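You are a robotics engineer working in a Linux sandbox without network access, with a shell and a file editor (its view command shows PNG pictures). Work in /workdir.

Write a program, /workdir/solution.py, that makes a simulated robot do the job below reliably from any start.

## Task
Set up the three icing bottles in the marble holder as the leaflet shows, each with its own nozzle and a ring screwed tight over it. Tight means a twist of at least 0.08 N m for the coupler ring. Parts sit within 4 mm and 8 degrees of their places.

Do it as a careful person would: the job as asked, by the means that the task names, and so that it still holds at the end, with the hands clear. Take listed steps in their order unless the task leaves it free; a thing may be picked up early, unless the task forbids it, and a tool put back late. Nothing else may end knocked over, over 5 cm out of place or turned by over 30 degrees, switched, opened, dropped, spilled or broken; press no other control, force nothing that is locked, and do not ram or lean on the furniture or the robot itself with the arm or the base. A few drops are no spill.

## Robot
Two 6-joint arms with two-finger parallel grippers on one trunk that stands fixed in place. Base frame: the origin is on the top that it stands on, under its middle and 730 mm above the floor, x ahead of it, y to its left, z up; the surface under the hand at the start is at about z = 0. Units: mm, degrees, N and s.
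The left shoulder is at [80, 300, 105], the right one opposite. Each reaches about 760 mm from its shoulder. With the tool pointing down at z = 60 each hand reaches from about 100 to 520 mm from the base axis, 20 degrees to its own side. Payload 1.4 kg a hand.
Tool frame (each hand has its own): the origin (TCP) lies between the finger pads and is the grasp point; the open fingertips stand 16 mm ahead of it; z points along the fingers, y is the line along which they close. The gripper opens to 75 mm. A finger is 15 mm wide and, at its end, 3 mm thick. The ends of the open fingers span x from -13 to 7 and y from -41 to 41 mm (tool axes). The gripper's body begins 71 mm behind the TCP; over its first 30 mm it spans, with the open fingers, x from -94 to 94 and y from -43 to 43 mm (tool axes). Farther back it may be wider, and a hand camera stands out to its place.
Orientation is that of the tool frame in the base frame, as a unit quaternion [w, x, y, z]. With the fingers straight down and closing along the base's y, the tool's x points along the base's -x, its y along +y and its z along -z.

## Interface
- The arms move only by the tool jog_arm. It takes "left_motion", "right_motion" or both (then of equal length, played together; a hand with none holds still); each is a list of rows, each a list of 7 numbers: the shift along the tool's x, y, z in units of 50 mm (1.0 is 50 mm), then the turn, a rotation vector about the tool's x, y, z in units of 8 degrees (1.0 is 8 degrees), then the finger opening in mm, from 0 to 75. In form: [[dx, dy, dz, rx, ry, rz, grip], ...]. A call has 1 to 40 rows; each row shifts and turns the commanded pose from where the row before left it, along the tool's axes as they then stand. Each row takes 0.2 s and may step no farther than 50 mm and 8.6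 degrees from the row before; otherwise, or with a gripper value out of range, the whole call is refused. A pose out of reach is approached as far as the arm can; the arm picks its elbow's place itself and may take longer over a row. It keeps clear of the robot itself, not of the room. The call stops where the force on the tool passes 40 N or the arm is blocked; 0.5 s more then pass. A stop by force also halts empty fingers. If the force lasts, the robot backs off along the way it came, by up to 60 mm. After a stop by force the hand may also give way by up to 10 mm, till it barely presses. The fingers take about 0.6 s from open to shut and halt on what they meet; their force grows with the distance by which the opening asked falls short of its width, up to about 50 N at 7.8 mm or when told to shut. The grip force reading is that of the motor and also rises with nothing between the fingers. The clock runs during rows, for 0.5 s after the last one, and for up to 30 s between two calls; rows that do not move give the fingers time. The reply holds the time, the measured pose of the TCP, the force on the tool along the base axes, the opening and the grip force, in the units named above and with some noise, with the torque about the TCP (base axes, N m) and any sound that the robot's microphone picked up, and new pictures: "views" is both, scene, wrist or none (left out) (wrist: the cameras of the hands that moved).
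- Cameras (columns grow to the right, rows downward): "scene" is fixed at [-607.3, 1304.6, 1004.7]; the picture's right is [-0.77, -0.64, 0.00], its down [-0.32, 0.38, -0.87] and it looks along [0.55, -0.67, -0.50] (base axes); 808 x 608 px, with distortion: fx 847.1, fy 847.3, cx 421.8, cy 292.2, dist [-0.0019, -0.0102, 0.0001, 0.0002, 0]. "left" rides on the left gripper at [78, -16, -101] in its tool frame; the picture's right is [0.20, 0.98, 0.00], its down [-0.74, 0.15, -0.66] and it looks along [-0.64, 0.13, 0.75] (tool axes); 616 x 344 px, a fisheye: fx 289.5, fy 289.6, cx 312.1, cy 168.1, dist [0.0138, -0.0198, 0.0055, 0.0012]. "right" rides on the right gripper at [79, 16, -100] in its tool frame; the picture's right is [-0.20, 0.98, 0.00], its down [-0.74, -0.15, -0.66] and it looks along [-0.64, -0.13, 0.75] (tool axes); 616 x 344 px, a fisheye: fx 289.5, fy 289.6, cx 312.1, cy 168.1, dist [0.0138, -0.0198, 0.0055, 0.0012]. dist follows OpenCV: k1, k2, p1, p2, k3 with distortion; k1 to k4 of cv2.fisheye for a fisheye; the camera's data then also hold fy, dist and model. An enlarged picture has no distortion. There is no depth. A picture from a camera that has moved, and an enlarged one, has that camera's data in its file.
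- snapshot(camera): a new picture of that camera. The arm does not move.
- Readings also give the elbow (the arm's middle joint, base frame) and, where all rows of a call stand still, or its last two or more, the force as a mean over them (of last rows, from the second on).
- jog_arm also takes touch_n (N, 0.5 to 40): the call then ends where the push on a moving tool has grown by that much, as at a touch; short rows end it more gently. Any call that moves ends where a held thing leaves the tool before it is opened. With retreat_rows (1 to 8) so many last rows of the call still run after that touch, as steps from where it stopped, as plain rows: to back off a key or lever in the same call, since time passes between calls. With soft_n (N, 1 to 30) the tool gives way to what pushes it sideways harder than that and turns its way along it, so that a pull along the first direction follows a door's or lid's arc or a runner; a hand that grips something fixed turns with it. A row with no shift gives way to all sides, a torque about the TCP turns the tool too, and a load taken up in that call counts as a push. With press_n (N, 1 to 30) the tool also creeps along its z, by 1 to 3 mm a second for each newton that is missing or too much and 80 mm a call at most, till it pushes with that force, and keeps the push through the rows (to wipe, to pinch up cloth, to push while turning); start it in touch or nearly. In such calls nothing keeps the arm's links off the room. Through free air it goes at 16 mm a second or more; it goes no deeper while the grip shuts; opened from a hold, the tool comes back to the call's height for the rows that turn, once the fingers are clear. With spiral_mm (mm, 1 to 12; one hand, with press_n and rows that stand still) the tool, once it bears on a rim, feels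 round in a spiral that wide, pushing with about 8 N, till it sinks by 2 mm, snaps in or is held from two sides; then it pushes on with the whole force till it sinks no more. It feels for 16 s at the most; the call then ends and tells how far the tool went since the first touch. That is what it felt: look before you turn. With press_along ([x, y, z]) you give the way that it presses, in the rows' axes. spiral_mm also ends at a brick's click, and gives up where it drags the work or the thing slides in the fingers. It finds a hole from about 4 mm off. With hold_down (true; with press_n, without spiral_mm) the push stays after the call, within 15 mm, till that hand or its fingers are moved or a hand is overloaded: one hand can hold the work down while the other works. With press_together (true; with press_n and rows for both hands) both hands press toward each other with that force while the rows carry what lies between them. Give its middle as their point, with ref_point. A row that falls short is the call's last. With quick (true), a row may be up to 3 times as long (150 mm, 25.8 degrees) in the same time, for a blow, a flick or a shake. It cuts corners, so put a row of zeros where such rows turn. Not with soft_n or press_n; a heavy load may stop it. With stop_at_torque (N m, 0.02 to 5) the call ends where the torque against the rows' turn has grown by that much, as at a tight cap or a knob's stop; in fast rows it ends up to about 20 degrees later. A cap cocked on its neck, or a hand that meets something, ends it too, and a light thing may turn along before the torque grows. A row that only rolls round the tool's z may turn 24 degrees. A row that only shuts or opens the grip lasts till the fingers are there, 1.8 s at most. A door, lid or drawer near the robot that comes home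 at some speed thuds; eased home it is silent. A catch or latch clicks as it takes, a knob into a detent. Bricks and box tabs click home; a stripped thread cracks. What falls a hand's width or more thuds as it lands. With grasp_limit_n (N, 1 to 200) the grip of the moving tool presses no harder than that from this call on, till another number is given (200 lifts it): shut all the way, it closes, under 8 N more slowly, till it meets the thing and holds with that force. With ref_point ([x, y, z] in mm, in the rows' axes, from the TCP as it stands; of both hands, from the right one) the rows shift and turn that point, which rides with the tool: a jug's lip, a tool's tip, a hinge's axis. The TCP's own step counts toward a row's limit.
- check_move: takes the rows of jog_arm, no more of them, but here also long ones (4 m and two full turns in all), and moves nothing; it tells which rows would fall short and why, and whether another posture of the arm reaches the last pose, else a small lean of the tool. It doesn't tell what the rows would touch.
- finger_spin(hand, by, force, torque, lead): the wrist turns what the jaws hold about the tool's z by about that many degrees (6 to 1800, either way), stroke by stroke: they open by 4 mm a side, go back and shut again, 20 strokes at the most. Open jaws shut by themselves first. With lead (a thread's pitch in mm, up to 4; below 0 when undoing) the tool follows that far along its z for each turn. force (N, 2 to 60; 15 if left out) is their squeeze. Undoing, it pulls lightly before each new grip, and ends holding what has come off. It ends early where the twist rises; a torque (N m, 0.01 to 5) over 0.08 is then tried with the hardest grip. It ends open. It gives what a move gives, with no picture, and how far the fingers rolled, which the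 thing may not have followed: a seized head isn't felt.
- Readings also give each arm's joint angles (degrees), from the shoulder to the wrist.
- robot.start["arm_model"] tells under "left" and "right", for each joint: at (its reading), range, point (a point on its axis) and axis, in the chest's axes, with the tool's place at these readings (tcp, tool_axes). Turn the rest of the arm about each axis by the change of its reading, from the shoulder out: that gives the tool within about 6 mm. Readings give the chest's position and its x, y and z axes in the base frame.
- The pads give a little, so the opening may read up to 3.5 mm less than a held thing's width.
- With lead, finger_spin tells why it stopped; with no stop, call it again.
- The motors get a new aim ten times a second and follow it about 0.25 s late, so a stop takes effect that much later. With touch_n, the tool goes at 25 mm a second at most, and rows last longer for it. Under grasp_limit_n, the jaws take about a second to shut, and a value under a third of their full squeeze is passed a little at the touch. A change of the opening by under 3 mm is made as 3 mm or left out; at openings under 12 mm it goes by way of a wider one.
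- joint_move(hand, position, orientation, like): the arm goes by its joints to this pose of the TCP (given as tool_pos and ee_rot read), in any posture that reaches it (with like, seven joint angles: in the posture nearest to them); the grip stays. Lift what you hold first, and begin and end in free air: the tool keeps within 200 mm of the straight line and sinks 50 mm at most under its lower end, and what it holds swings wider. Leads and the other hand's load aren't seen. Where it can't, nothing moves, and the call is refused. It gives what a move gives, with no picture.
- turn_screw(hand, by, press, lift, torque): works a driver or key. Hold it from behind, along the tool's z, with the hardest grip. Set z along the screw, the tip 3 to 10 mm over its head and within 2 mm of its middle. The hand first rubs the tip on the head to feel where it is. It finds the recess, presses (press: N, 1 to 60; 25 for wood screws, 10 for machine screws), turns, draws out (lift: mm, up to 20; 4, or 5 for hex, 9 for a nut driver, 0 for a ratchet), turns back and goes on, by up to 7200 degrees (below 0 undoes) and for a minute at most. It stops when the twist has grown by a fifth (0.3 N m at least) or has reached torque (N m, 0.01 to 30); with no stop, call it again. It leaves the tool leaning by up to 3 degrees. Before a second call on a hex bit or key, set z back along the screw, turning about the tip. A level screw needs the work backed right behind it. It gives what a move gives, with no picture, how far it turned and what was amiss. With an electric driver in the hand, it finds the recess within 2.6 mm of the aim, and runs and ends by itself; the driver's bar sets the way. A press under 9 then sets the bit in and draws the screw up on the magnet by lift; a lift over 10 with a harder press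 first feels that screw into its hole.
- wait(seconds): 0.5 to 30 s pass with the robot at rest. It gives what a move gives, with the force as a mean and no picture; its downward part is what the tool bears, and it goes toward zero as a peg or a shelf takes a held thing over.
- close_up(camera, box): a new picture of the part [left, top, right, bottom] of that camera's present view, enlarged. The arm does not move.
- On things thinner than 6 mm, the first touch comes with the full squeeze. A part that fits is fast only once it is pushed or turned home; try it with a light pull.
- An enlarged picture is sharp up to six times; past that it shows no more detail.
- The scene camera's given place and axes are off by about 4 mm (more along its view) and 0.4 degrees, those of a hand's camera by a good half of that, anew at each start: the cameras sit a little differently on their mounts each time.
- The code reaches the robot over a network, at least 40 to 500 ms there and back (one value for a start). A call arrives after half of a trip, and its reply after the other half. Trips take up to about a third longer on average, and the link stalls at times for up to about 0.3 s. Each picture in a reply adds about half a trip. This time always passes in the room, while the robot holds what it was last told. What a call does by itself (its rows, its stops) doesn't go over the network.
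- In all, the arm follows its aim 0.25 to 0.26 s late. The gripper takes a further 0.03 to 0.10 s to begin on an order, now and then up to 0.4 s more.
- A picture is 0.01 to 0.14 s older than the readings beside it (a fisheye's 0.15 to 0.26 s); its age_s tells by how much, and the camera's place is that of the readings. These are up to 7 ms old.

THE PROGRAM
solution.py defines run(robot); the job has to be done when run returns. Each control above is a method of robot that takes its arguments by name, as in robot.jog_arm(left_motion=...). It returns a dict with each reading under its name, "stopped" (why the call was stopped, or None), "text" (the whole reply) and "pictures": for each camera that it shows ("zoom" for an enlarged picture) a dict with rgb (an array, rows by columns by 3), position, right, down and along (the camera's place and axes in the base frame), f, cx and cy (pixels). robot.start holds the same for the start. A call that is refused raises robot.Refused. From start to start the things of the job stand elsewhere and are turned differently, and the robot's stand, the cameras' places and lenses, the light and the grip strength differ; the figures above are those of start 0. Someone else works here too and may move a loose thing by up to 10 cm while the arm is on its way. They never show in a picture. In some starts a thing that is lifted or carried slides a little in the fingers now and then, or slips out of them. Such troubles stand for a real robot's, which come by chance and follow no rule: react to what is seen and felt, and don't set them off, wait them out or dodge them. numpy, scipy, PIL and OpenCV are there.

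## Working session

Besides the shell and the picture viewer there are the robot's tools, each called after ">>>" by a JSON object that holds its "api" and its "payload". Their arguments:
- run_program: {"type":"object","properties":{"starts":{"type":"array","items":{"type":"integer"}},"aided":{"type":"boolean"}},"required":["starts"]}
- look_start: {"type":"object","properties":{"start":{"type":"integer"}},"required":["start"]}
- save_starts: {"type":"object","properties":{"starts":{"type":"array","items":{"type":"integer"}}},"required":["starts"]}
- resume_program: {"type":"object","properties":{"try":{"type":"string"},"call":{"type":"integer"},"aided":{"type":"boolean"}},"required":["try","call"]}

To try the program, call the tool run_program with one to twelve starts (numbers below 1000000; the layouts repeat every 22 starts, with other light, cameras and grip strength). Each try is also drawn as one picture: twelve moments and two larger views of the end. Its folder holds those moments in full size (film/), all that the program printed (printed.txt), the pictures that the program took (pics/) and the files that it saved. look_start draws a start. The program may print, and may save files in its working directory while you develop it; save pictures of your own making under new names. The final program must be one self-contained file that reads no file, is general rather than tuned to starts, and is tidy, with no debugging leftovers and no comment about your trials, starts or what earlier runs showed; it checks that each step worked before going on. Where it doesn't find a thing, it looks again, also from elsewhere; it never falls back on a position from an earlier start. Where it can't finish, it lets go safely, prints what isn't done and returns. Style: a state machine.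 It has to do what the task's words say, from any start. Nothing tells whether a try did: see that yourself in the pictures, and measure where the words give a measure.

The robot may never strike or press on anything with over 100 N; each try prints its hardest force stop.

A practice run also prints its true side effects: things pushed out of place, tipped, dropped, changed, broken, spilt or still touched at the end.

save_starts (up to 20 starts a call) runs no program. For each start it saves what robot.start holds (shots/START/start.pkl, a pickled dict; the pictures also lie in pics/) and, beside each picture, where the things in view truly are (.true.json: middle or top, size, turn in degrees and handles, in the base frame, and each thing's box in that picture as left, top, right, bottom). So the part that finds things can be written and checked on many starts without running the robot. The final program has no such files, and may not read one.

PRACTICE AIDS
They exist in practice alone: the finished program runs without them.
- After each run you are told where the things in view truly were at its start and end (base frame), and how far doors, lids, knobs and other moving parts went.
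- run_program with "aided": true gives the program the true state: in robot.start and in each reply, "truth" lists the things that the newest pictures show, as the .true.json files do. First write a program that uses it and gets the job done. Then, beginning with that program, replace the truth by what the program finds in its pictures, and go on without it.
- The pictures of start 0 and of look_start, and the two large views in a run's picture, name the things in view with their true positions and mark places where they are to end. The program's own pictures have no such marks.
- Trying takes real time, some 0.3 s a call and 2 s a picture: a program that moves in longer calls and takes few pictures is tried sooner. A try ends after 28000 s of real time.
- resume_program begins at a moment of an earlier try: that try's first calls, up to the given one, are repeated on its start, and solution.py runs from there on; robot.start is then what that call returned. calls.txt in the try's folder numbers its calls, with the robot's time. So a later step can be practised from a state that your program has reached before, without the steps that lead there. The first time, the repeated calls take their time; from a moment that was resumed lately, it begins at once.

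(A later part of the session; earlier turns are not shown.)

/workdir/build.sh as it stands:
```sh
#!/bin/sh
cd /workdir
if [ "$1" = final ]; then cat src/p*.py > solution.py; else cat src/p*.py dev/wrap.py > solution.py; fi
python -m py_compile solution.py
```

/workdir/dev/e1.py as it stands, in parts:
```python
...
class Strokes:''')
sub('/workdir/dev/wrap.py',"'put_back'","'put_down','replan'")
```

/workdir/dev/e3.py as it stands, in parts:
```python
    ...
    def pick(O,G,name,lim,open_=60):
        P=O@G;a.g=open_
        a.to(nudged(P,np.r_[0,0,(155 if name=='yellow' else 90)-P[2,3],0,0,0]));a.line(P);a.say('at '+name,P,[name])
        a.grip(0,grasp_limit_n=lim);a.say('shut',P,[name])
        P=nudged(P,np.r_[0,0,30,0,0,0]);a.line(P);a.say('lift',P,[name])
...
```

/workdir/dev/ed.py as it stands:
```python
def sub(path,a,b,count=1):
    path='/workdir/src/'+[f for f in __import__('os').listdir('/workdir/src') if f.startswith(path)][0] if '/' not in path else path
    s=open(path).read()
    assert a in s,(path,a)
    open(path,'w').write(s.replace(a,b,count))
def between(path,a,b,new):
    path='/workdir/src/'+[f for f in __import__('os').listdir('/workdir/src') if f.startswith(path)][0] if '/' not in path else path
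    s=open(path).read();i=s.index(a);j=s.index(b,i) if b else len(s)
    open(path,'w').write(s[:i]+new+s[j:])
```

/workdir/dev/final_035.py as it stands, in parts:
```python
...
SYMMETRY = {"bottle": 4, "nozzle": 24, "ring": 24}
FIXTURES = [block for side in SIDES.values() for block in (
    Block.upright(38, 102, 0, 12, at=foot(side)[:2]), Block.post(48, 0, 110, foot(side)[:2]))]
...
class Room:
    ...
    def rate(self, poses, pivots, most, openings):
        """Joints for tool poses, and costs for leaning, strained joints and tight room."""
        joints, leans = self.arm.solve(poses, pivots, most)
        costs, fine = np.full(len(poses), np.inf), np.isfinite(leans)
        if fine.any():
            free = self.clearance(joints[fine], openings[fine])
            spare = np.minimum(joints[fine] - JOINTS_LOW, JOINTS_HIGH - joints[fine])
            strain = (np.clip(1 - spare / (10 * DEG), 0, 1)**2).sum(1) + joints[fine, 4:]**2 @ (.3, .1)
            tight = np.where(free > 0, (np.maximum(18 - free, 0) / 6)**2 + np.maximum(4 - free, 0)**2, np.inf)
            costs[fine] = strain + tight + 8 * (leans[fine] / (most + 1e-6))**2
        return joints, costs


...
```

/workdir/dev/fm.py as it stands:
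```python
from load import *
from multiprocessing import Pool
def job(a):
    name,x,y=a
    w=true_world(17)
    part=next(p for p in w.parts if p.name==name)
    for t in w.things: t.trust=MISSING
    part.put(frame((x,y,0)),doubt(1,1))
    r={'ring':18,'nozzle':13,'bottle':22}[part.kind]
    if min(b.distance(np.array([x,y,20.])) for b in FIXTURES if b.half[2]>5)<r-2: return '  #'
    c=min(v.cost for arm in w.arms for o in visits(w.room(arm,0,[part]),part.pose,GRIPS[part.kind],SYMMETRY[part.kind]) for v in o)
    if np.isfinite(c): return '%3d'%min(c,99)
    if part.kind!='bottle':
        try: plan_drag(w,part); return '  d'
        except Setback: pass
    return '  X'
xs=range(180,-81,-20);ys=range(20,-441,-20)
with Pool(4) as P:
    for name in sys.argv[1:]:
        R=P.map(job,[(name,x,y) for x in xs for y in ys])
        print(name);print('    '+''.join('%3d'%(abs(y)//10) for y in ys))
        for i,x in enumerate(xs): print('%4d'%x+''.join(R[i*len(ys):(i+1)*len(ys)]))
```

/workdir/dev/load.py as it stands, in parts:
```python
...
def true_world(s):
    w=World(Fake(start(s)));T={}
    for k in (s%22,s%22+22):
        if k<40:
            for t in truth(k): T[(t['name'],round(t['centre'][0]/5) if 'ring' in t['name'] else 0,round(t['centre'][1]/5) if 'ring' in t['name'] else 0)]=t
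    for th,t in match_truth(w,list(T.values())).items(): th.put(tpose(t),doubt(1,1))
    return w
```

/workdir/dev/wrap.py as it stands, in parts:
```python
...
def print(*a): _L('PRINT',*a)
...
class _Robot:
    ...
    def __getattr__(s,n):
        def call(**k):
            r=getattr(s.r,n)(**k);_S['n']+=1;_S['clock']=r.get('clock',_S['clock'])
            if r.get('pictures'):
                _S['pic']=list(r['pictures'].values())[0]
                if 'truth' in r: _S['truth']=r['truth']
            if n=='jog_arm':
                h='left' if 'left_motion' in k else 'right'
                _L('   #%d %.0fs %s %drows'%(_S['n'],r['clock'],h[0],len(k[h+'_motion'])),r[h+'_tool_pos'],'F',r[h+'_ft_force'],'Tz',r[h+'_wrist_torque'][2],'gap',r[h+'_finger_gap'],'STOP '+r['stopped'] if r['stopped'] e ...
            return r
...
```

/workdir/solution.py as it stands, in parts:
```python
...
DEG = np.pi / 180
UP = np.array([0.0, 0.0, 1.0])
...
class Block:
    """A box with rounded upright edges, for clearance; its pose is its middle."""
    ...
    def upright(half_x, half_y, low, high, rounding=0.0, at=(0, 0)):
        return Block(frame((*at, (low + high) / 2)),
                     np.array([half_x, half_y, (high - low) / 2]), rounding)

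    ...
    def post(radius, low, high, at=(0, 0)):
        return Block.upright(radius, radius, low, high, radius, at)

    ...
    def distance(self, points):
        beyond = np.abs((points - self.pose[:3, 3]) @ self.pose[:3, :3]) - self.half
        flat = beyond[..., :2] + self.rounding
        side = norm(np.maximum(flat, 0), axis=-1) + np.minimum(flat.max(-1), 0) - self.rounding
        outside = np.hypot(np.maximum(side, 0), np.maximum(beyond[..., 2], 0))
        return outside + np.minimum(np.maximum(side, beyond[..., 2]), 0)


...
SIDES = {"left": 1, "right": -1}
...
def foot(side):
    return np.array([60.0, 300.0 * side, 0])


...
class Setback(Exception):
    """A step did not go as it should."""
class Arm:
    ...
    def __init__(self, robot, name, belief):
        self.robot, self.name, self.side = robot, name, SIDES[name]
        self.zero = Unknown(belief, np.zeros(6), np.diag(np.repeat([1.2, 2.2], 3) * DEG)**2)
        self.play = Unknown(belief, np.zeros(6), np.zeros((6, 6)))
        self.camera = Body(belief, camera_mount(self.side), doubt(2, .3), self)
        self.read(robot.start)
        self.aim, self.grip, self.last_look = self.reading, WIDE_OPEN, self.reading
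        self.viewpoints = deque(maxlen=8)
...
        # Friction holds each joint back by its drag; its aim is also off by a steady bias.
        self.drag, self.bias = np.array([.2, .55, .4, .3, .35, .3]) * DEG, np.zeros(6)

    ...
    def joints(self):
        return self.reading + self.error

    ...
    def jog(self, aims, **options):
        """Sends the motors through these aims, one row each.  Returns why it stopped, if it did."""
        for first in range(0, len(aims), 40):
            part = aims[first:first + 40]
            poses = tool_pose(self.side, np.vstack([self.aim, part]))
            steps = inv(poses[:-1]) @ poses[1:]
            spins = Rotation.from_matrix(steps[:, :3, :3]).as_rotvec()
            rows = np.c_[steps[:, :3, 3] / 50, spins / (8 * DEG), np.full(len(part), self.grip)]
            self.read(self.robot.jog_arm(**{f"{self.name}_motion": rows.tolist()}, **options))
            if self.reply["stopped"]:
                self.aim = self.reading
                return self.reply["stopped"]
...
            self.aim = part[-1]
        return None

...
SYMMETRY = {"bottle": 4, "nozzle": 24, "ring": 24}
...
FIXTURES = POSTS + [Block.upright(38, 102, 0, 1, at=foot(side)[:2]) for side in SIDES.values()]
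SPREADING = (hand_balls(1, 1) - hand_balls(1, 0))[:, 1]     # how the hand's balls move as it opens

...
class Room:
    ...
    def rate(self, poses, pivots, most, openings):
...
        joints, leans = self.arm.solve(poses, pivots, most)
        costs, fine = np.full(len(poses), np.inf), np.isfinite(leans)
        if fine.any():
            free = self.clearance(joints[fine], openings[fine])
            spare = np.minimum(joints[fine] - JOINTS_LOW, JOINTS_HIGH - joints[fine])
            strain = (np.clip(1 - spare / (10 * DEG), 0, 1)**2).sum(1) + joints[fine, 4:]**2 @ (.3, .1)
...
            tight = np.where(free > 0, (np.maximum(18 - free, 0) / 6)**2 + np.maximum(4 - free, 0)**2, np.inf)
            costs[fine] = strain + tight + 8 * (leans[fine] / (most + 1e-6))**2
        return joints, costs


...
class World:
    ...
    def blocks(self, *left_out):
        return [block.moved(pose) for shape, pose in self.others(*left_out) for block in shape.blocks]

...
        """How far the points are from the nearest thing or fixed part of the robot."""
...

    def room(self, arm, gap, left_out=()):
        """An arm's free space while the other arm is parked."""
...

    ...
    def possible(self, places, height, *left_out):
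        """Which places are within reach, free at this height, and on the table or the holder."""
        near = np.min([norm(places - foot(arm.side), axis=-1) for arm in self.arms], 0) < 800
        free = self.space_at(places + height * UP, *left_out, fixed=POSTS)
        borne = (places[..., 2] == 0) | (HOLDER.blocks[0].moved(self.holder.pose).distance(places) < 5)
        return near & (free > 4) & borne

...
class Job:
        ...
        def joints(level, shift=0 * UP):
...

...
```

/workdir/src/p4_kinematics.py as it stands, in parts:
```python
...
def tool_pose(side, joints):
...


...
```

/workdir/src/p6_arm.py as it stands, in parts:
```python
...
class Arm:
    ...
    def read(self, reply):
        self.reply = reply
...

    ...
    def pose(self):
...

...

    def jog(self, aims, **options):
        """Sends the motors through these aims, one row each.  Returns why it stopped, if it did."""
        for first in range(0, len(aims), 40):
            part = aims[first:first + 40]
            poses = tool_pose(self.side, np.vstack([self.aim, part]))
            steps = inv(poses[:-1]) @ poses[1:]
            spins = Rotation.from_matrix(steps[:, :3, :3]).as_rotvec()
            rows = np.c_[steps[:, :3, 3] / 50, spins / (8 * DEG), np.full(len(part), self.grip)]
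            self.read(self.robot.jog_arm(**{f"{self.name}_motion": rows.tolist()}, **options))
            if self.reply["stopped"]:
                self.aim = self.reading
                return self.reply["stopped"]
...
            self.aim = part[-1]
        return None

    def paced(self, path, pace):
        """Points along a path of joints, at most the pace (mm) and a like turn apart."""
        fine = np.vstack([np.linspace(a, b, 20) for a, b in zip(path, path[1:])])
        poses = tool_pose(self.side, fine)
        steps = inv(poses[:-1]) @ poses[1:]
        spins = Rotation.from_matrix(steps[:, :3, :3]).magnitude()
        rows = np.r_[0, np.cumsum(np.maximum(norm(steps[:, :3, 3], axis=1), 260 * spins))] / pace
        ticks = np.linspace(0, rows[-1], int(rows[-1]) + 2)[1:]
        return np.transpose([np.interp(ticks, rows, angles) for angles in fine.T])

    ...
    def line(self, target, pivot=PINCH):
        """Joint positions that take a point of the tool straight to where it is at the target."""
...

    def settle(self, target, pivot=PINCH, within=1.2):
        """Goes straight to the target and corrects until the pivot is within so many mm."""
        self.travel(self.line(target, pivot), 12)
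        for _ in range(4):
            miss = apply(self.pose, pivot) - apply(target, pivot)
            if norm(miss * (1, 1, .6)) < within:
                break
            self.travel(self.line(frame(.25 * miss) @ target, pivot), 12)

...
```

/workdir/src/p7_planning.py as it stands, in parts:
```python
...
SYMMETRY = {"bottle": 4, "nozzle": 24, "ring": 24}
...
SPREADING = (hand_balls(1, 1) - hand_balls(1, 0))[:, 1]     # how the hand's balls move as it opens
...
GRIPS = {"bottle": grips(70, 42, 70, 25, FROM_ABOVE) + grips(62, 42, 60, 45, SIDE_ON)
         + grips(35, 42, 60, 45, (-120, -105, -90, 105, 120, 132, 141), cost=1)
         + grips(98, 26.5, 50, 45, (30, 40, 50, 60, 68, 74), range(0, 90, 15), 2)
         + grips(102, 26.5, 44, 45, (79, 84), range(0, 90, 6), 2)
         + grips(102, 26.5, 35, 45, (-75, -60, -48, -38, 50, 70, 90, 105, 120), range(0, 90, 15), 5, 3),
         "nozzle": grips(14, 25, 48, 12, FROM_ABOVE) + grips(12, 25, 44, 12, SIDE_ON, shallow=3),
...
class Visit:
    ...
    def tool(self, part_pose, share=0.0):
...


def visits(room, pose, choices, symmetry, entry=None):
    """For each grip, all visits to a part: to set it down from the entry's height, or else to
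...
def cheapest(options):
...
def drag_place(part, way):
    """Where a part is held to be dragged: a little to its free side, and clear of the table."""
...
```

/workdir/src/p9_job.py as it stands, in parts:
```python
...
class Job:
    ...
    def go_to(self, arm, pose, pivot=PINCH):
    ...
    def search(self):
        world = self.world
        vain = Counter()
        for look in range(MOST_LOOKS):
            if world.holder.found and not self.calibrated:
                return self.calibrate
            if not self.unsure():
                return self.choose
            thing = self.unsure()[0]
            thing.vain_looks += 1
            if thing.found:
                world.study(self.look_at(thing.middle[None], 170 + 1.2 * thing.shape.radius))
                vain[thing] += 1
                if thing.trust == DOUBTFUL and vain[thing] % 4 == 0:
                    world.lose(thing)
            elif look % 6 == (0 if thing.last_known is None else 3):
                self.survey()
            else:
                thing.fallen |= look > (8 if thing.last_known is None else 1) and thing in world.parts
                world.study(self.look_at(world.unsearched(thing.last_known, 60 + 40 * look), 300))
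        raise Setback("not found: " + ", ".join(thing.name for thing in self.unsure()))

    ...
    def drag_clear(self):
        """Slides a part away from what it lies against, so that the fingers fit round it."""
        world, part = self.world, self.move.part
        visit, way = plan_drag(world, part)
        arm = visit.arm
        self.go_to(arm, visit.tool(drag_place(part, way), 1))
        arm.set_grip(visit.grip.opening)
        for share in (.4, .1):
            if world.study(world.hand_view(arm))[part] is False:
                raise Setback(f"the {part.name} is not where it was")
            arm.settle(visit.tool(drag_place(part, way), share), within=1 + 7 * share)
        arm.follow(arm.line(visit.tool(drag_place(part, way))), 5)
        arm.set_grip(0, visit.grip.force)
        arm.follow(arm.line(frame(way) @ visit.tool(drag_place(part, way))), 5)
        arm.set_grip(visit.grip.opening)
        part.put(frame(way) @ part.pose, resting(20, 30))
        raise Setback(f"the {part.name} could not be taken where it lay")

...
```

```bash
cd /workdir/dev && export OMP_NUM_THREADS=1 && python - <<'EOF'
from ed import *
between('p7','FIXTURES = [','SPREADING =','''POSTS = [Block.post(52, 0, 70)] + [Block.post(radius, low, high, foot(side)[:2]) for side in SIDES.values()
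                                   for radius, low, high in ((35, 0, 50), (48, 50, 110))]
# The robot lets no hand into the space over the plates that its arms stand on.
FIXTURES = POSTS + [Block.upright(38, 102, 0, 55, at=foot(side)[:2]) for side in SIDES.values()]
''')
sub('p8','''    def space_at(self, points, *left_out):
        """How far the points are from the nearest thing or fixed part of the robot."""
        return np.min([block.distance(points) for block in self.blocks(*left_out) + FIXTURES], 0)
''','''    def space_at(self, points, *left_out, fixed=FIXTURES):
        """How far the points are from the nearest thing or fixed part of the robot."""
        return np.min([block.distance(points) for block in self.blocks(*left_out) + fixed], 0)
''')
sub('p8','''self.space_at(places + height * UP, *left_out)''','''self.space_at(places + height * UP, *left_out, fixed=POSTS)''')
sub('p6','''        self.viewpoints = deque(maxlen=8)
''','''        self.viewpoints = deque(maxlen=8)
        self.barred = []        # joint positions that the robot would not go to
''')
sub('p6','''                return self.reply["stopped"]
            self.aim = part[-1]
''','''                return self.reply["stopped"]
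            if "out of reach" in self.reply["text"]:
                self.aim = self.reading + self.bias
                self.barred.append(aims[-1] + self.error)
                raise Setback(f"the {self.name} arm fell short of its aim")
            self.aim = part[-1]
''')
sub('p7','''        """Joints for tool poses, and costs for leaning, strained joints and tight room."""''',
'''        """Joints for tool poses, and costs for leaning, strained or barred joints and tight room."""''')
sub('p7','''            tight = np.where(''','''            for barred in self.arm.barred:
                strain += 30 * np.exp(-(norm(joints[fine] - barred, axis=1) / (15 * DEG))**2)
            tight = np.where(''')
sub('/workdir/dev/wrap.py',"'STOP '+r['stopped'] if r['stopped'] else ''","'STOP '+r['stopped'] if r['stopped'] else '',*['SHORT %s'%r[x] for x in r if 'out of reach' in x]")
EOF
cd .. && ./build.sh && sed -i 's/Block.upright(38, 102, 0, 55,/Block.upright(38, 102, 0, 1,/' solution.py && awk 'length>110' src/*.py
```

```text
(no output)
```

>>> {"api": "resume_program", "payload": {"try": "035_start127", "call": 796, "aided": true}}

```text
start 127: the program ran to its end; ended at 2854 s after 224 calls; force stops 0; side effects: none; picture: runs/040_start127/film.png
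truly, at the start (base frame, mm): marble bottle holder middle [357.0, 174.0, 19.0], turned -6.0 degrees; pink icing bottle middle [519.0, 267.0, 56.0], turned 6.0 degrees; silver star nozzle middle [272.0, -49.0, 21.0], turned 100.0 degrees; yellow icing bottle middle [670.0, 201.0, 56.0], turned -107.0 degrees; black round nozzle middle [21.0, -117.0, 21.0], turned -48.0 degrees; green icing bottle middle [653.0, 419.0, 56.0], turned -132.0 degrees; gold fluted nozzle middle [171.0, -93.0, 21.0], turned -10.0 degrees; coupler ring middle [213.0, -343.0, 9.0], turned 106.0 degrees; coupler ring middle [334.0, -85.0, 9.0], turned 152.0 degrees; coupler ring middle [154.0, -191.0, 9.0], turned -108.0 degrees; leaflet middle [583.0, -97.0, 133.0], turned -132.0 degrees
truly, at the end (base frame, mm): marble bottle holder middle [357.0, 174.0, 19.0], turned -6.0 degrees; pink icing bottle middle [267.0, 188.0, 66.0], turned -7.0 degrees; silver star nozzle middle [266.0, 187.0, 133.0], turned 129.0 degrees; yellow icing bottle middle [357.0, 178.0, 66.0], turned -100.0 degrees; black round nozzle middle [357.0, 178.0, 133.0], turned 49.0 degrees; green icing bottle middle [446.0, 168.0, 66.0], turned 170.0 degrees; gold fluted nozzle middle [446.0, 168.0, 133.0], turned 36.0 degrees; coupler ring middle [357.0, 178.0, 109.0], turned 169.0 degrees; coupler ring middle [447.0, 168.0, 109.0], turned -175.0 degrees; coupler ring middle [78.0, -251.0, 9.0], turned -97.0 degrees
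tight 2 setbacks 16
```

```bash
cd /workdir/dev && grep -E "SHORT|PRINT|CRASH|STOP|END" ../runs/040_start127/log.txt | cut -c1-190 | head -40; grep -m1 -A22 "STATE drag_clear" ../runs/040_start127/log.txt | grep -E "#|STATE" | cut -c1-120; grep "#" ../runs/040_start127/log.txt | tail -3 | cut -c1-120
```

```text
   #53 2451s l 26rows [446.6, 168.5, 119.1] F [-0.6, 0.9, -0.6] Tz -0.03 gap 36.5 STOP stopped in row 2 (left hand): the torque grew by the amount asked; the commanded pose is now the measur
   #58 2460s l 26rows [447.2, 168.9, 121.7] F [-1.4, 1.5, -0.1] Tz -0.01 gap 36.5 STOP stopped in row 2 (left hand): the torque grew by the amount asked; the commanded pose is now the measur
   #73 2486s l 26rows [355.0, 176.9, 119.7] F [-1.2, 0.6, 0.1] Tz -0.01 gap 36.5 STOP stopped in row 3 (left hand): the torque grew by the amount asked; the commanded pose is now the measure
   #78 2495s l 26rows [357.6, 179.0, 119.0] F [-0.1, 1.5, 0.8] Tz -0.01 gap 36.2 STOP stopped in row 2 (left hand): the torque grew by the amount asked; the commanded pose is now the measure
   #87 2515s l 9rows [95.3, -194.8, 80.1] F [-0.4, 2.9, -0.2] Tz -0.02 gap 58.5  SHORT row 6 (row 6: the arm would meet the robot's body; short by 6.0 mm and 0.0 degrees)
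PRINT Setback in drag_clear: the left arm fell short of its aim
PRINT Setback in drag_clear: no hand can get at the ring
PRINT Setback in drag_clear: no hand can get at the ring
PRINT Setback in drag_clear: no hand can get at the ring
PRINT Setback in drag_clear: no hand can get at the ring
   #119 2591s l 9rows [86.6, -191.1, 81.6] F [-0.8, 1.8, 0.5] Tz -0.04 gap 58.5  SHORT row 6 (row 6: the arm would meet the robot's body; short by 11.0 mm and 0.0 degrees)
PRINT Setback in drag_clear: the left arm fell short of its aim
   #128 2610s l 9rows [85.8, -190.3, 80.1] F [0.7, 0.5, 1.3] Tz -0.02 gap 58.5  SHORT row 6 (row 6: the arm would meet the robot's body; short by 11.0 mm and 0.0 degrees)
PRINT Setback in drag_clear: the left arm fell short of its aim
   #139 2641s l 9rows [85.5, -199.0, 80.0] F [0.2, 1.8, 1.1] Tz -0.05 gap 58.5  SHORT row 6 (row 6: the arm would meet the robot's body; short by 9.0 mm and 0.0 degrees)
PRINT Setback in drag_clear: the left arm fell short of its aim
   #148 2658s l 9rows [83.1, -189.8, 80.2] F [0.6, 0.7, 0.4] Tz -0.01 gap 58.5  SHORT row 6 (row 6: the arm would meet the robot's body; short by 11.0 mm and 0.0 degrees)
PRINT Setback in drag_clear: the left arm fell short of its aim
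   #161 2696s l 9rows [85.7, -199.6, 80.9] F [0.8, 0.9, 0.2] Tz -0.01 gap 58.5  SHORT row 6 (row 6: the arm would meet the robot's body; short by 6.0 mm and 0.0 degrees)
PRINT Setback in drag_clear: the left arm fell short of its aim
   #172 2729s l 9rows [84.2, -201.1, 80.0] F [-0.2, 1.1, 0.4] Tz 0.01 gap 58.5  SHORT row 6 (row 6: the arm would meet the robot's body; short by 4.0 mm and 0.0 degrees)
PRINT Setback in drag_clear: the left arm fell short of its aim
   #181 2748s l 9rows [82.7, -197.2, 80.2] F [-0.3, 1.4, 0.1] Tz 0.02 gap 58.5  SHORT row 6 (row 6: the arm would meet the robot's body; short by 8.0 mm and 0.0 degrees)
PRINT Setback in drag_clear: the left arm fell short of its aim
   #190 2772s l 8rows [86.9, -198.4, 81.3] F [0.2, 1.6, -0.5] Tz 0.03 gap 58.5  SHORT row 5 (row 5: the arm would meet the robot's body; short by 5.0 mm and 0.0 degrees)
PRINT Setback in drag_clear: the left arm fell short of its aim
   #205 2817s l 8rows [77.7, -203.8, 84.4] F [-0.7, 0.0, 0.1] Tz 0.01 gap 58.5  SHORT row 5 (row 5: the arm would meet the robot's body; short by 8.0 mm and 0.0 degrees)
PRINT Setback in drag_clear: the left arm fell short of its aim
   #214 2834s l 9rows [89.8, -199.6, 80.6] F [0.4, 1.0, -0.1] Tz -0.05 gap 58.5  SHORT row 6 (row 6: the arm would meet the robot's body; short by 7.0 mm and 0.0 degrees)
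PRINT Setback in drag_clear: the left arm fell short of its aim
PRINT Setback in drag_clear: no hand can get at the ring
PRINT Not done, pink: its ring is not on
END tight 2 setbacks 16 cpu 100 [(array([-1.3,  0.1,  0.1, -0.2,  0.4,  2.3]), array([0.3, 0.7, 1.4, 0.7, 0.5, 0.3])), (array([-1.3,  0.2,  0.7,  2.4,  0.7,  2.6]), array([0.2, 0.3, 0.4, 0.2
STATE drag_clear call 83 cpu 44 
   #84 2510s l 19rows [104.0, -154.0, 122.6] F [0.4, 0.6, -0.7] Tz 0.0 gap 52.5 
   #85 2512s l 4rows [104.4, -154.0, 122.5] F [-0.7, 0.5, -0.7] Tz 0.0 gap 58.5 
   #86 2513s l 1rows [104.4, -154.0, 122.5] F [-0.3, 0.4, 0.6] Tz 0.03 gap 58.5 
   #87 2515s l 9rows [95.3, -194.8, 80.1] F [-0.4, 2.9, -0.2] Tz -0.02 gap 58.5  SHORT row 6 (row 6: the arm would meet 
STATE recover call 87 cpu 46 
   #88 2516s l 3rows [95.3, -194.9, 80.3] F [-0.2, 1.6, 1.0] Tz -0.05 gap 58.5 
   #89 2518s l 7rows [97.1, -198.8, 124.4] F [1.1, -1.7, 0.4] Tz 0.01 gap 58.5 
   #90 2519s r 3rows [229.0, -396.7, 304.5] F [-0.1, -0.4, 0.0] Tz 0.0 gap 75.0 
STATE search call 90 cpu 46 
   #91 2522s l 8rows [142.6, -107.6, 194.1] F [0.9, -0.2, 0.6] Tz -0.02 gap 58.5 
   #92 2522s l 1rows [142.7, -107.9, 194.1] F [1.2, -2.4, 0.9] Tz 0.03 gap 58.5 
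STATE choose call 92 cpu 47 
STATE drag_clear call 92 cpu 47 
STATE recover call 92 cpu 49 
   #93 2526s l 3rows [142.7, -107.9, 194.1] F [0.8, -0.5, 1.1] Tz 0.0 gap 58.5 
   #94 2528s l 7rows [142.6, -108.5, 243.4] F [0.7, 1.9, -1.7] Tz -0.02 gap 58.5 
   #220 2846s l 12rows [137.8, -36.1, 217.3] F [0.0, -1.1, 1.3] Tz 0.02 gap 58.5 
   #221 2847s l 1rows [137.8, -36.1, 217.2] F [0.1, -0.1, 0.4] Tz 0.0 gap 58.5 
   #222 2854s l 19rows [184.3, 391.1, 301.7] F [-0.7, 1.4, -0.8] Tz 0.0 gap 58.5 
```

```bash
cd /workdir/dev && export OMP_NUM_THREADS=1 && python - <<'EOF'
from ed import *
between('p6','    def jog(self','    def paced(','''    def motion(self, aims):
        """The rows that lead through these aims, as the argument of a call."""
        poses = tool_pose(self.side, np.vstack([self.aim, aims]))
        steps = inv(poses[:-1]) @ poses[1:]
        spins = Rotation.from_matrix(steps[:, :3, :3]).as_rotvec()
        rows = np.c_[steps[:, :3, 3] / 50, spins / (8 * DEG), np.full(len(aims), self.grip)]
        return {f"{self.name}_motion": rows.tolist()}

    def jog(self, aims, **options):
        """Sends the motors through these aims, one row each.  Returns why it stopped, if it did."""
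        for first in range(0, len(aims), 40):
            part = aims[first:first + 40]
            self.read(self.robot.jog_arm(**self.motion(part), **options))
            if self.reply["stopped"]:
                self.aim = self.reading
                return self.reply["stopped"]
            if "out of reach" in self.reply["text"]:
                self.aim = self.reading + self.bias
                self.barred.append(aims[-1] + self.error)
                raise Setback(f"the {self.name} arm fell short of its aim")
            self.aim = part[-1]
        return None

''')
sub('p6','''    def settle(self''','''    def check_way(self, target):
        """Asks the robot whether it would go straight to the target."""
        path = self.line(target)
        if "would meet" in self.robot.check_move(**self.motion(path - self.error + self.bias))["text"]:
            self.barred.append(path[-1])
            raise Setback(f"the {self.name} hand would come too near the robot itself")

    def settle(self''')
sub('p9','''        self.go_to(arm, visit.tool(drag_place(part, way), 1))
''','''        self.go_to(arm, visit.tool(drag_place(part, way), 1))
        arm.check_way(visit.tool(drag_place(part, way)))
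''')
sub('p9','''            return self.choose
        arm.settle(pick.tool(part.pose, .4), within=4)
''','''            return self.choose
        arm.check_way(pick.tool(part.pose))
        arm.settle(pick.tool(part.pose, .4), within=4)
''')
EOF
cd .. && ./build.sh && awk 'length>110' src/*.py; cd dev; cat > al.py <<'EOF'
from load import *
for s in range(22):
    w=true_world(s);w.table[:]=True;o=[]
    for part in w.parts:
        if part.found and part.pose[0,3]<200:
            v=cheapest(v for arm in w.arms for o_ in visits(w.room(arm,0,[part]),part.pose,GRIPS[part.kind],SYMMETRY[part.kind]) for v in o_)
            if v.cost>1.2: o.append('%s %s %s %.1f'%(part.name,part.pose[:2,3].round(),v.arm.name,v.cost))
    if o: print(s,o)
EOF
python al.py; sed -i 's/for b in FIXTURES if b.half\[2\]>5/for b in POSTS/; s/    for t in w.things: t.trust=MISSING/    w.table[:]=True\n    for t in w.things: t.trust=MISSING/; s/range(180,-81,-20)/range(180,-21,-20)/' fm.py; python fm.py ring
```

```text
ring
      2  0  2  4  6  8 10 12 14 16 18 20 22 24 26 28 30 32 34 36 38 40 42 44
 180  0  0  0  0  0  0  0  0  0  0  0  0  0  0  0  1  1  0  0  0  0  0  0  0
 160  0  0  0  0  0  0  0  0  0  0  0  0  0  0  1  2  3  2  1  1  1  0  0  0
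 140  0  0  0  0  0  0  0  0  0  0  0  0  1  2  3  6  d 23 11  8  2  1  1  0
 120  0  0  0  0  0  0  0  0  0  0  0  1  4 10  d  d  d  X  X  d  9  1  1  0
 100  0  1  0  0  0  0  0  0  0  0  0  1 34  X  X  #  #  #  X  X  d 14  4  0
  80  1  2  1  0  0  0  0  0  0  0  4 11  d  X  #  #  #  #  #  X  X  X  8  1
  60  #  #  #  6  0  0  0  0  0  1 15  X  X  X  #  #  #  #  #  X  X  X 21  1
  40  #  #  #  # 17  1  0  0  0  1 17  X  X  X  #  #  #  #  #  X  X  d  9  1
  20  #  #  #  #  # 17  1  0  0  0  7 14  d  X  X  #  #  #  X  X  d  3  1  0
   0  #  #  #  #  #  1  0  0  0  0  1  2  d  d  X  X  X  X  X  d  d  1  0  0
 -20  #  #  #  #  #  3  0  0  0  0  1  1  9  d  d  X  X  X  X  d  2  0  0  0
```

```bash
cd /workdir && ./build.sh && sed -i 's/Block.upright(38, 102, 0, 55,/Block.upright(38, 102, 0, 1,/' solution.py
```

```text
(no output)
```

>>> {"api": "resume_program", "payload": {"try": "035_start127", "call": 796, "aided": true}}

```text
start 127: the program ran to its end; ended at 2861 s after 218 calls; force stops 0; side effects: none; picture: runs/041_start127/film.png
truly, at the start (base frame, mm): marble bottle holder middle [357.0, 174.0, 19.0], turned -6.0 degrees; pink icing bottle middle [519.0, 267.0, 56.0], turned 6.0 degrees; silver star nozzle middle [272.0, -49.0, 21.0], turned 100.0 degrees; yellow icing bottle middle [670.0, 201.0, 56.0], turned -107.0 degrees; black round nozzle middle [21.0, -117.0, 21.0], turned -48.0 degrees; green icing bottle middle [653.0, 419.0, 56.0], turned -132.0 degrees; gold fluted nozzle middle [171.0, -93.0, 21.0], turned -10.0 degrees; coupler ring middle [213.0, -343.0, 9.0], turned 106.0 degrees; coupler ring middle [334.0, -85.0, 9.0], turned 152.0 degrees; coupler ring middle [154.0, -191.0, 9.0], turned -108.0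 degrees; leaflet middle [583.0, -97.0, 133.0], turned -132.0 degrees
truly, at the end (base frame, mm): marble bottle holder middle [357.0, 174.0, 19.0], turned -6.0 degrees; pink icing bottle middle [267.0, 188.0, 66.0], turned -7.0 degrees; silver star nozzle middle [266.0, 187.0, 133.0], turned 129.0 degrees; yellow icing bottle middle [357.0, 178.0, 66.0], turned -100.0 degrees; black round nozzle middle [357.0, 178.0, 133.0], turned 49.0 degrees; green icing bottle middle [447.0, 168.0, 66.0], turned 170.0 degrees; gold fluted nozzle middle [446.0, 169.0, 133.0], turned 36.0 degrees; coupler ring middle [357.0, 178.0, 109.0], turned 169.0 degrees; coupler ring middle [447.0, 168.0, 109.0], turned -175.0 degrees; coupler ring middle [78.0, -251.0, 9.0], turned -97.0 degrees
tight 2 setbacks 16
```

```bash
cd /workdir && ./build.sh final && grep -E "SHORT|PRINT|CRASH" runs/041_start127/log.txt | cut -c1-150 | uniq -c | head -20; grep "#" runs/041_start127/log.txt | tail -2 | cut -c1-120; awk 'length>110' solution.py; tail -3 solution.py
```

```text
     16 PRINT Setback in drag_clear: the left hand would come too near the robot itself
      1 PRINT Not done, pink: its ring is not on
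   #214 2855s l 10rows [91.4, -153.6, 119.3] F [-0.2, -0.7, -0.8] Tz -0.01 gap 52.5 
   #216 2861s l 28rows [225.9, 396.7, 293.7] F [-0.1, 0.1, 0.0] Tz 0.0 gap 52.5 

def run(robot):
    Job(robot).run()
```

>>> {"api": "run_program", "payload": {"starts": [136,137,138,139,140,141,142,143,144,145,146]}}

```text
start 136: the program ran to its end; ended at 921 s after 388 calls; force stops 0; side effects: none; picture: runs/042_start136/film.png
truly, at the start (base frame, mm): marble bottle holder middle [381.0, 84.0, 19.0], turned -42.0 degrees; pink icing bottle middle [646.0, 405.0, 56.0], turned 148.0 degrees; silver star nozzle middle [410.0, -65.0, 21.0], turned 36.0 degrees; yellow icing bottle middle [704.0, 217.0, 56.0], turned -84.0 degrees; black round nozzle middle [442.0, 230.0, 21.0], turned 47.0 degrees; green icing bottle middle [610.0, 310.0, 56.0], turned -151.0 degrees; gold fluted nozzle middle [313.0, -81.0, 21.0], turned 2.0 degrees; coupler ring middle [486.0, 167.0, 9.0], turned 106.0 degrees; coupler ring middle [147.0, -200.0, 9.0], turned -38.0 degrees; coupler ring middle [251.0, 78.0, 9.0], turned -13.0 degrees; leaflet middle [630.0, -102.0, 133.0], turned -122.0 degrees
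truly, at the end (base frame, mm): marble bottle holder middle [381.0, 84.0, 19.0], turned -42.0 degrees; pink icing bottle middle [316.0, 147.0, 66.0], turned 135.0 degrees; silver star nozzle middle [316.0, 147.0, 133.0], turned 59.0 degrees; yellow icing bottle middle [383.0, 87.0, 66.0], turned -135.0 degrees; black round nozzle middle [383.0, 87.0, 133.0], turned 21.0 degrees; green icing bottle middle [450.0, 27.0, 66.0], turned 135.0 degrees; gold fluted nozzle middle [450.0, 27.0, 133.0], turned 3.0 degrees; coupler ring middle [450.0, 27.0, 109.0], turned 105.0 degrees; coupler ring middle [316.0, 147.0, 109.0], turned 75.0 degrees; coupler ring middle [383.0, 87.0, 109.0], turned -30.0 degrees

start 137: the program ran to its end; ended at 891 s after 366 calls; force stops 0; side effects: none; picture: runs/042_start137/film.png
truly, at the start (base frame, mm): marble bottle holder middle [310.0, 210.0, 19.0], turned 158.0 degrees; pink icing bottle middle [279.0, 363.0, 56.0], turned -111.0 degrees; silver star nozzle middle [383.0, -265.0, 21.0], turned -4.0 degrees; yellow icing bottle middle [488.0, 417.0, 56.0], turned -160.0 degrees; black round nozzle middle [515.0, -99.0, 21.0], turned 165.0 degrees; green icing bottle middle [256.0, 532.0, 56.0], turned 137.0 degrees; gold fluted nozzle middle [420.0, 40.0, 21.0], turned 155.0 degrees; coupler ring middle [407.0, -154.0, 9.0], turned 162.0 degrees; coupler ring middle [448.0, -24.0, 9.0], turned -89.0 degrees; coupler ring middle [248.0, 60.0, 9.0], turned -41.0 degrees; leaflet middle [723.0, 3.0, 133.0], turned -77.0 degrees
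truly, at the end (base frame, mm): marble bottle holder middle [310.0, 210.0, 19.0], turned 158.0 degrees; pink icing bottle middle [392.0, 172.0, 66.0], turned -115.0 degrees; silver star nozzle middle [391.0, 172.0, 133.0], turned 53.0 degrees; yellow icing bottle middle [309.0, 206.0, 66.0], turned 155.0 degrees; black round nozzle middle [308.0, 206.0, 133.0], turned 169.0 degrees; green icing bottle middle [226.0, 241.0, 66.0], turned 64.0 degrees; gold fluted nozzle middle [226.0, 241.0, 133.0], turned 173.0 degrees; coupler ring middle [226.0, 241.0, 109.0], turned -161.0 degrees; coupler ring middle [309.0, 206.0, 109.0], turned -70.0 degrees; coupler ring middle [392.0, 172.0, 109.0], turned -10.0 degrees

start 138: the program ran to its end; ended at 896 s after 373 calls; force stops 0; side effects: none; picture: runs/042_start138/film.png
truly, at the start (base frame, mm): marble bottle holder middle [360.0, 174.0, 19.0], turned 71.0 degrees; pink icing bottle middle [422.0, 494.0, 56.0], turned -145.0 degrees; silver star nozzle middle [426.0, -131.0, 21.0], turned -148.0 degrees; yellow icing bottle middle [380.0, 397.0, 56.0], turned 157.0 degrees; black round nozzle middle [483.0, 102.0, 21.0], turned -41.0 degrees; green icing bottle middle [558.0, 351.0, 56.0], turned -57.0 degrees; gold fluted nozzle middle [339.0, -242.0, 21.0], turned -177.0 degrees; coupler ring middle [360.0, -42.0, 9.0], turned -3.0 degrees; coupler ring middle [456.0, -195.0, 9.0], turned -36.0 degrees; coupler ring middle [304.0, -86.0, 9.0], turned -164.0 degrees; leaflet middle [741.0, 81.0, 133.0], turned -93.0 degrees
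truly, at the end (base frame, mm): marble bottle holder middle [360.0, 174.0, 19.0], turned 71.0 degrees; pink icing bottle middle [326.0, 90.0, 66.0], turned 157.0 degrees; silver star nozzle middle [326.0, 90.0, 133.0], turned -126.0 degrees; yellow icing bottle middle [356.0, 175.0, 66.0], turned 157.0 degrees; black round nozzle middle [356.0, 175.0, 133.0], turned -102.0 degrees; green icing bottle middle [386.0, 260.0, 66.0], turned -113.0 degrees; gold fluted nozzle middle [386.0, 260.0, 133.0], turned -134.0 degrees; coupler ring middle [326.0, 90.0, 109.0], turned 11.0 degrees; coupler ring middle [356.0, 175.0, 109.0], turned 15.0 degrees; coupler ring middle [386.0, 260.0, 109.0], turned -113.0 degrees
Setback in approach: the black nozzle is not where it was

start 139: the program ran to its end; ended at 1068 s after 445 calls; force stops 0; side effects: none; picture: runs/042_start139/film.png
truly, at the start (base frame, mm): marble bottle holder middle [441.0, 92.0, 19.0], turned -132.0 degrees; pink icing bottle middle [402.0, 232.0, 56.0], turned -5.0 degrees; silver star nozzle middle [336.0, 267.0, 21.0], turned -11.0 degrees; yellow icing bottle middle [622.0, 105.0, 56.0], turned -83.0 degrees; black round nozzle middle [442.0, -51.0, 21.0], turned -56.0 degrees; green icing bottle middle [559.0, 363.0, 56.0], turned 83.0 degrees; gold fluted nozzle middle [259.0, -31.0, 21.0], turned 136.0 degrees; coupler ring middle [324.0, -50.0, 9.0], turned 150.0 degrees; coupler ring middle [288.0, -248.0, 9.0], turned -153.0 degrees; coupler ring middle [172.0, 3.0, 9.0], turned 3.0 degrees; leaflet middle [731.0, -33.0, 133.0], turned -136.0 degrees
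truly, at the end (base frame, mm): marble bottle holder middle [441.0, 93.0, 19.0], turned -132.0 degrees; pink icing bottle middle [503.0, 157.0, 66.0], turned -44.0 degrees; silver star nozzle middle [503.0, 157.0, 133.0], turned -29.0 degrees; yellow icing bottle middle [444.0, 90.0, 66.0], turned -135.0 degrees; black round nozzle middle [443.0, 90.0, 133.0], turned -56.0 degrees; green icing bottle middle [384.0, 23.0, 66.0], turned 45.0 degrees; gold fluted nozzle middle [384.0, 23.0, 133.0], turned 134.0 degrees; coupler ring middle [384.0, 23.0, 109.0], turned 149.0 degrees; coupler ring middle [444.0, 90.0, 109.0], turned -119.0 degrees; coupler ring middle [503.0, 157.0, 109.0], turned 61.0 degrees
Setback in grasp: the left arm was stopped: stopped in row 6 (left hand): the held thing left the tool; the commanded pose is now the measured one

start 140: the program ran to its end; ended at 1319 s after 541 calls; force stops 0; side effects: none; picture: runs/042_start140/film.png
truly, at the start (base frame, mm): marble bottle holder middle [496.0, 223.0, 19.0], turned -164.0 degrees; pink icing bottle middle [418.0, 522.0, 56.0], turned 54.0 degrees; silver star nozzle middle [474.0, -76.0, 21.0], turned -23.0 degrees; yellow icing bottle middle [622.0, 481.0, 56.0], turned -36.0 degrees; black round nozzle middle [509.0, -261.0, 21.0], turned 47.0 degrees; green icing bottle middle [292.0, 386.0, 56.0], turned -152.0 degrees; gold fluted nozzle middle [375.0, -182.0, 21.0], turned -150.0 degrees; coupler ring middle [371.0, 86.0, 9.0], turned 132.0 degrees; coupler ring middle [485.0, 98.0, 9.0], turned 39.0 degrees; coupler ring middle [448.0, -140.0, 9.0], turned 43.0 degrees
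truly, at the end (base frame, mm): marble bottle holder middle [496.0, 223.0, 19.0], turned -164.0 degrees; pink icing bottle middle [583.0, 245.0, 66.0], turned 13.0 degrees; silver star nozzle middle [583.0, 245.0, 133.0], turned 19.0 degrees; yellow icing bottle middle [497.0, 219.0, 66.0], turned -77.0 degrees; black round nozzle middle [497.0, 219.0, 133.0], turned 117.0 degrees; green icing bottle middle [411.0, 194.0, 66.0], turned -167.0 degrees; gold fluted nozzle middle [411.0, 194.0, 133.0], turned -109.0 degrees; coupler ring middle [497.0, 219.0, 109.0], turned 38.0 degrees; coupler ring middle [583.0, 245.0, 109.0], turned 57.0 degrees; coupler ring middle [411.0, 194.0, 109.0], turned 87.0 degrees
Setback in approach: the silver nozzle is not where it was
Setback in search: not found: black nozzle

start 141: the program ran to its end; ended at 988 s after 370 calls; force stops 0; side effects: none; picture: runs/042_start141/film.png
truly, at the start (base frame, mm): marble bottle holder middle [269.0, 141.0, 19.0], turned 152.0 degrees; pink icing bottle middle [307.0, 590.0, 56.0], turned 104.0 degrees; silver star nozzle middle [387.0, -167.0, 21.0], turned 76.0 degrees; yellow icing bottle middle [358.0, 333.0, 56.0], turned 105.0 degrees; black round nozzle middle [467.0, 90.0, 21.0], turned -10.0 degrees; green icing bottle middle [440.0, 415.0, 56.0], turned -85.0 degrees; gold fluted nozzle middle [495.0, -14.0, 21.0], turned -90.0 degrees; coupler ring middle [275.0, -53.0, 9.0], turned -171.0 degrees; coupler ring middle [381.0, -36.0, 9.0], turned 30.0 degrees; coupler ring middle [498.0, 174.0, 9.0], turned -13.0 degrees; leaflet middle [725.0, 236.0, 133.0], turned -101.0 degrees
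truly, at the end (base frame, mm): marble bottle holder middle [269.0, 141.0, 19.0], turned 152.0 degrees; pink icing bottle middle [346.0, 95.0, 66.0], turned 58.0 degrees; silver star nozzle middle [347.0, 95.0, 133.0], turned 96.0 degrees; yellow icing bottle middle [267.0, 138.0, 66.0], turned 58.0 degrees; black round nozzle middle [267.0, 138.0, 133.0], turned -20.0 degrees; green icing bottle middle [188.0, 181.0, 66.0], turned -122.0 degrees; gold fluted nozzle middle [188.0, 181.0, 133.0], turned -97.0 degrees; coupler ring middle [188.0, 181.0, 109.0], turned -152.0 degrees; coupler ring middle [346.0, 95.0, 109.0], turned 37.0 degrees; coupler ring middle [267.0, 138.0, 109.0], turned -47.0 degrees
Setback in carry: the left arm was stopped: stopped in row 8 (left hand): the held thing left the tool; the commanded pose is now the measured one

start 142: the program ran to its end; ended at 1009 s after 433 calls; force stops 0; side effects: none; picture: runs/042_start142/film.png
truly, at the start (base frame, mm): marble bottle holder middle [456.0, -180.0, 19.0], turned 49.0 degrees; pink icing bottle middle [739.0, -38.0, 56.0], turned 123.0 degrees; silver star nozzle middle [256.0, -16.0, 21.0], turned -28.0 degrees; yellow icing bottle middle [720.0, -322.0, 56.0], turned -112.0 degrees; black round nozzle middle [156.0, -45.0, 21.0], turned -99.0 degrees; green icing bottle middle [506.0, 16.0, 56.0], turned 113.0 degrees; gold fluted nozzle middle [238.0, -234.0, 21.0], turned -131.0 degrees; coupler ring middle [164.0, -110.0, 9.0], turned 42.0 degrees; coupler ring middle [359.0, 12.0, 9.0], turned -49.0 degrees; coupler ring middle [-2.0, -117.0, 9.0], turned 143.0 degrees; leaflet middle [400.0, -451.0, 133.0], turned 177.0 degrees
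truly, at the end (base frame, mm): marble bottle holder middle [456.0, -180.0, 19.0], turned 49.0 degrees; pink icing bottle middle [394.0, -245.0, 66.0], turned 136.0 degrees; silver star nozzle middle [395.0, -245.0, 133.0], turned -80.0 degrees; yellow icing bottle middle [453.0, -177.0, 66.0], turned -44.0 degrees; black round nozzle middle [454.0, -177.0, 133.0], turned -160.0 degrees; green icing bottle middle [512.0, -109.0, 66.0], turned 136.0 degrees; gold fluted nozzle middle [512.0, -109.0, 133.0], turned -130.0 degrees; coupler ring middle [453.0, -177.0, 109.0], turned 1.0 degrees; coupler ring middle [512.0, -109.0, 109.0], turned -88.0 degrees; coupler ring middle [394.0, -245.0, 109.0], turned 61.0 degrees; leaflet middle [400.0, -451.0, 133.0], turned 177.0 degrees
Setback in insert: the pink bottle does not go down

start 143: the program ran to its end; ended at 948 s after 428 calls; force stops 0; side effects: none; picture: runs/042_start143/film.png
truly, at the start (base frame, mm): marble bottle holder middle [376.0, 125.0, 19.0], turned -135.0 degrees; pink icing bottle middle [446.0, 329.0, 56.0], turned 51.0 degrees; silver star nozzle middle [326.0, -128.0, 21.0], turned -128.0 degrees; yellow icing bottle middle [533.0, 138.0, 56.0], turned -112.0 degrees; black round nozzle middle [194.0, -37.0, 21.0], turned -13.0 degrees; green icing bottle middle [500.0, 44.0, 56.0], turned 29.0 degrees; gold fluted nozzle middle [113.0, -115.0, 21.0], turned -28.0 degrees; coupler ring middle [320.0, 218.0, 9.0], turned 180.0 degrees; coupler ring middle [378.0, -14.0, 9.0], turned 133.0 degrees; coupler ring middle [438.0, -44.0, 9.0], turned 41.0 degrees; leaflet middle [614.0, -159.0, 133.0], turned -142.0 degrees
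truly, at the end (base frame, mm): marble bottle holder middle [376.0, 125.0, 19.0], turned -135.0 degrees; pink icing bottle middle [442.0, 186.0, 66.0], turned 131.0 degrees; silver star nozzle middle [442.0, 185.0, 133.0], turned -80.0 degrees; yellow icing bottle middle [379.0, 122.0, 66.0], turned -139.0 degrees; black round nozzle middle [378.0, 122.0, 133.0], turned 28.0 degrees; green icing bottle middle [315.0, 58.0, 66.0], turned 42.0 degrees; gold fluted nozzle middle [315.0, 58.0, 133.0], turned 1.0 degrees; coupler ring middle [442.0, 186.0, 109.0], turned 161.0 degrees; coupler ring middle [315.0, 58.0, 109.0], turned 102.0 degrees; coupler ring middle [379.0, 122.0, 109.0], turned 28.0 degrees
Setback in carry: the left arm was stopped: stopped in row 7 (left hand): the held thing left the tool; the commanded pose is now the measured one
Setback in approach: the pink bottle is not where it was

start 144: the program ran to its end; ended at 1055 s after 410 calls; force stops 0; side effects: none; picture: runs/042_start144/film.png
truly, at the start (base frame, mm): marble bottle holder middle [335.0, 163.0, 19.0], turned 7.0 degrees; pink icing bottle middle [400.0, 421.0, 56.0], turned 1.0 degrees; silver star nozzle middle [463.0, 58.0, 21.0], turned 42.0 degrees; yellow icing bottle middle [126.0, 501.0, 56.0], turned 43.0 degrees; black round nozzle middle [413.0, -119.0, 21.0], turned -17.0 degrees; green icing bottle middle [440.0, 323.0, 56.0], turned -149.0 degrees; gold fluted nozzle middle [465.0, -106.0, 21.0], turned -167.0 degrees; coupler ring middle [468.0, -189.0, 9.0], turned 87.0 degrees; coupler ring middle [384.0, 42.0, 9.0], turned -112.0 degrees; coupler ring middle [155.0, -111.0, 9.0], turned 24.0 degrees; leaflet middle [660.0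, 210.0, 133.0], turned -89.0 degrees
truly, at the end (base frame, mm): marble bottle holder middle [335.0, 163.0, 19.0], turned 7.0 degrees; pink icing bottle middle [245.0, 156.0, 66.0], turned -86.0 degrees; silver star nozzle middle [245.0, 156.0, 133.0], turned 25.0 degrees; yellow icing bottle middle [334.0, 167.0, 66.0], turned 4.0 degrees; black round nozzle middle [334.0, 167.0, 133.0], turned 11.0 degrees; green icing bottle middle [423.0, 179.0, 66.0], turned -176.0 degrees; gold fluted nozzle middle [424.0, 179.0, 133.0], turned 174.0 degrees; coupler ring middle [245.0, 156.0, 109.0], turned 138.0 degrees; coupler ring middle [423.0, 179.0, 109.0], turned -101.0 degrees; coupler ring middle [334.0, 167.0, 109.0], turned 49.0 degrees
Setback in carry: the left arm was stopped: stopped in row 12 (left hand): the held thing left the tool; the commanded pose is now the measured one

start 145: the program ran to its end; ended at 1213 s after 482 calls; force stops 0; side effects: none; picture: runs/042_start145/film.png
truly, at the start (base frame, mm): marble bottle holder middle [483.0, -17.0, 19.0], turned -145.0 degrees; pink icing bottle middle [629.0, 173.0, 56.0], turned -57.0 degrees; silver star nozzle middle [197.0, -57.0, 21.0], turned -167.0 degrees; yellow icing bottle middle [544.0, 395.0, 56.0], turned -110.0 degrees; black round nozzle middle [271.0, -47.0, 21.0], turned 46.0 degrees; green icing bottle middle [463.0, 168.0, 56.0], turned 117.0 degrees; gold fluted nozzle middle [446.0, 95.0, 21.0], turned -67.0 degrees; coupler ring middle [138.0, -29.0, 9.0], turned -21.0 degrees; coupler ring middle [150.0, -145.0, 9.0], turned 179.0 degrees; coupler ring middle [351.0, 199.0, 9.0], turned 51.0 degrees; leaflet middle [661.0, -141.0,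 133.0], turned -139.0 degrees
truly, at the end (base frame, mm): marble bottle holder middle [483.0, -17.0, 19.0], turned -145.0 degrees; pink icing bottle middle [559.0, 32.0, 66.0], turned -58.0 degrees; silver star nozzle middle [559.0, 32.0, 133.0], turned -140.0 degrees; yellow icing bottle middle [486.0, -20.0, 66.0], turned -148.0 degrees; black round nozzle middle [485.0, -20.0, 133.0], turned 33.0 degrees; green icing bottle middle [412.0, -72.0, 66.0], turned 32.0 degrees; gold fluted nozzle middle [413.0, -72.0, 133.0], turned -87.0 degrees; coupler ring middle [559.0, 32.0, 109.0], turned 17.0 degrees; coupler ring middle [412.0, -72.0, 109.0], turned -178.0 degrees; coupler ring middle [486.0, -20.0, 109.0], turned 2.0 degrees
Setback in insert: the pink bottle does not go down

start 146: the program ran to its end; ended at 852 s after 389 calls; force stops 0; side effects: none; picture: runs/042_start146/film.png
truly, at the start (base frame, mm): marble bottle holder middle [351.0, 239.0, 19.0], turned 40.0 degrees; pink icing bottle middle [574.0, 475.0, 56.0], turned 162.0 degrees; silver star nozzle middle [107.0, 12.0, 21.0], turned 23.0 degrees; yellow icing bottle middle [421.0, 142.0, 56.0], turned -136.0 degrees; black round nozzle middle [313.0, -120.0, 21.0], turned 136.0 degrees; green icing bottle middle [701.0, 448.0, 56.0], turned 49.0 degrees; gold fluted nozzle middle [227.0, -29.0, 21.0], turned 163.0 degrees; coupler ring middle [185.0, 108.0, 9.0], turned 109.0 degrees; coupler ring middle [268.0, -196.0, 9.0], turned 145.0 degrees; coupler ring middle [456.0, 94.0, 9.0], turned 43.0 degrees; leaflet middle [594.0, -119.0, 133.0], turned -140.0 degrees
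truly, at the end (base frame, mm): marble bottle holder middle [351.0, 239.0, 19.0], turned 40.0 degrees; pink icing bottle middle [280.0, 184.0, 66.0], turned 128.0 degrees; silver star nozzle middle [281.0, 184.0, 133.0], turned 142.0 degrees; yellow icing bottle middle [349.0, 242.0, 66.0], turned -143.0 degrees; black round nozzle middle [349.0, 243.0, 133.0], turned -174.0 degrees; green icing bottle middle [418.0, 301.0, 66.0], turned -53.0 degrees; gold fluted nozzle middle [418.0, 300.0, 133.0], turned -148.0 degrees; coupler ring middle [418.0, 301.0, 109.0], turned 156.0 degrees; coupler ring middle [280.0, 184.0, 109.0], turned 172.0 degrees; coupler ring middle [349.0, 242.0, 109.0], turned 67.0 degrees
Setback in approach: the silver nozzle is not where it was
```

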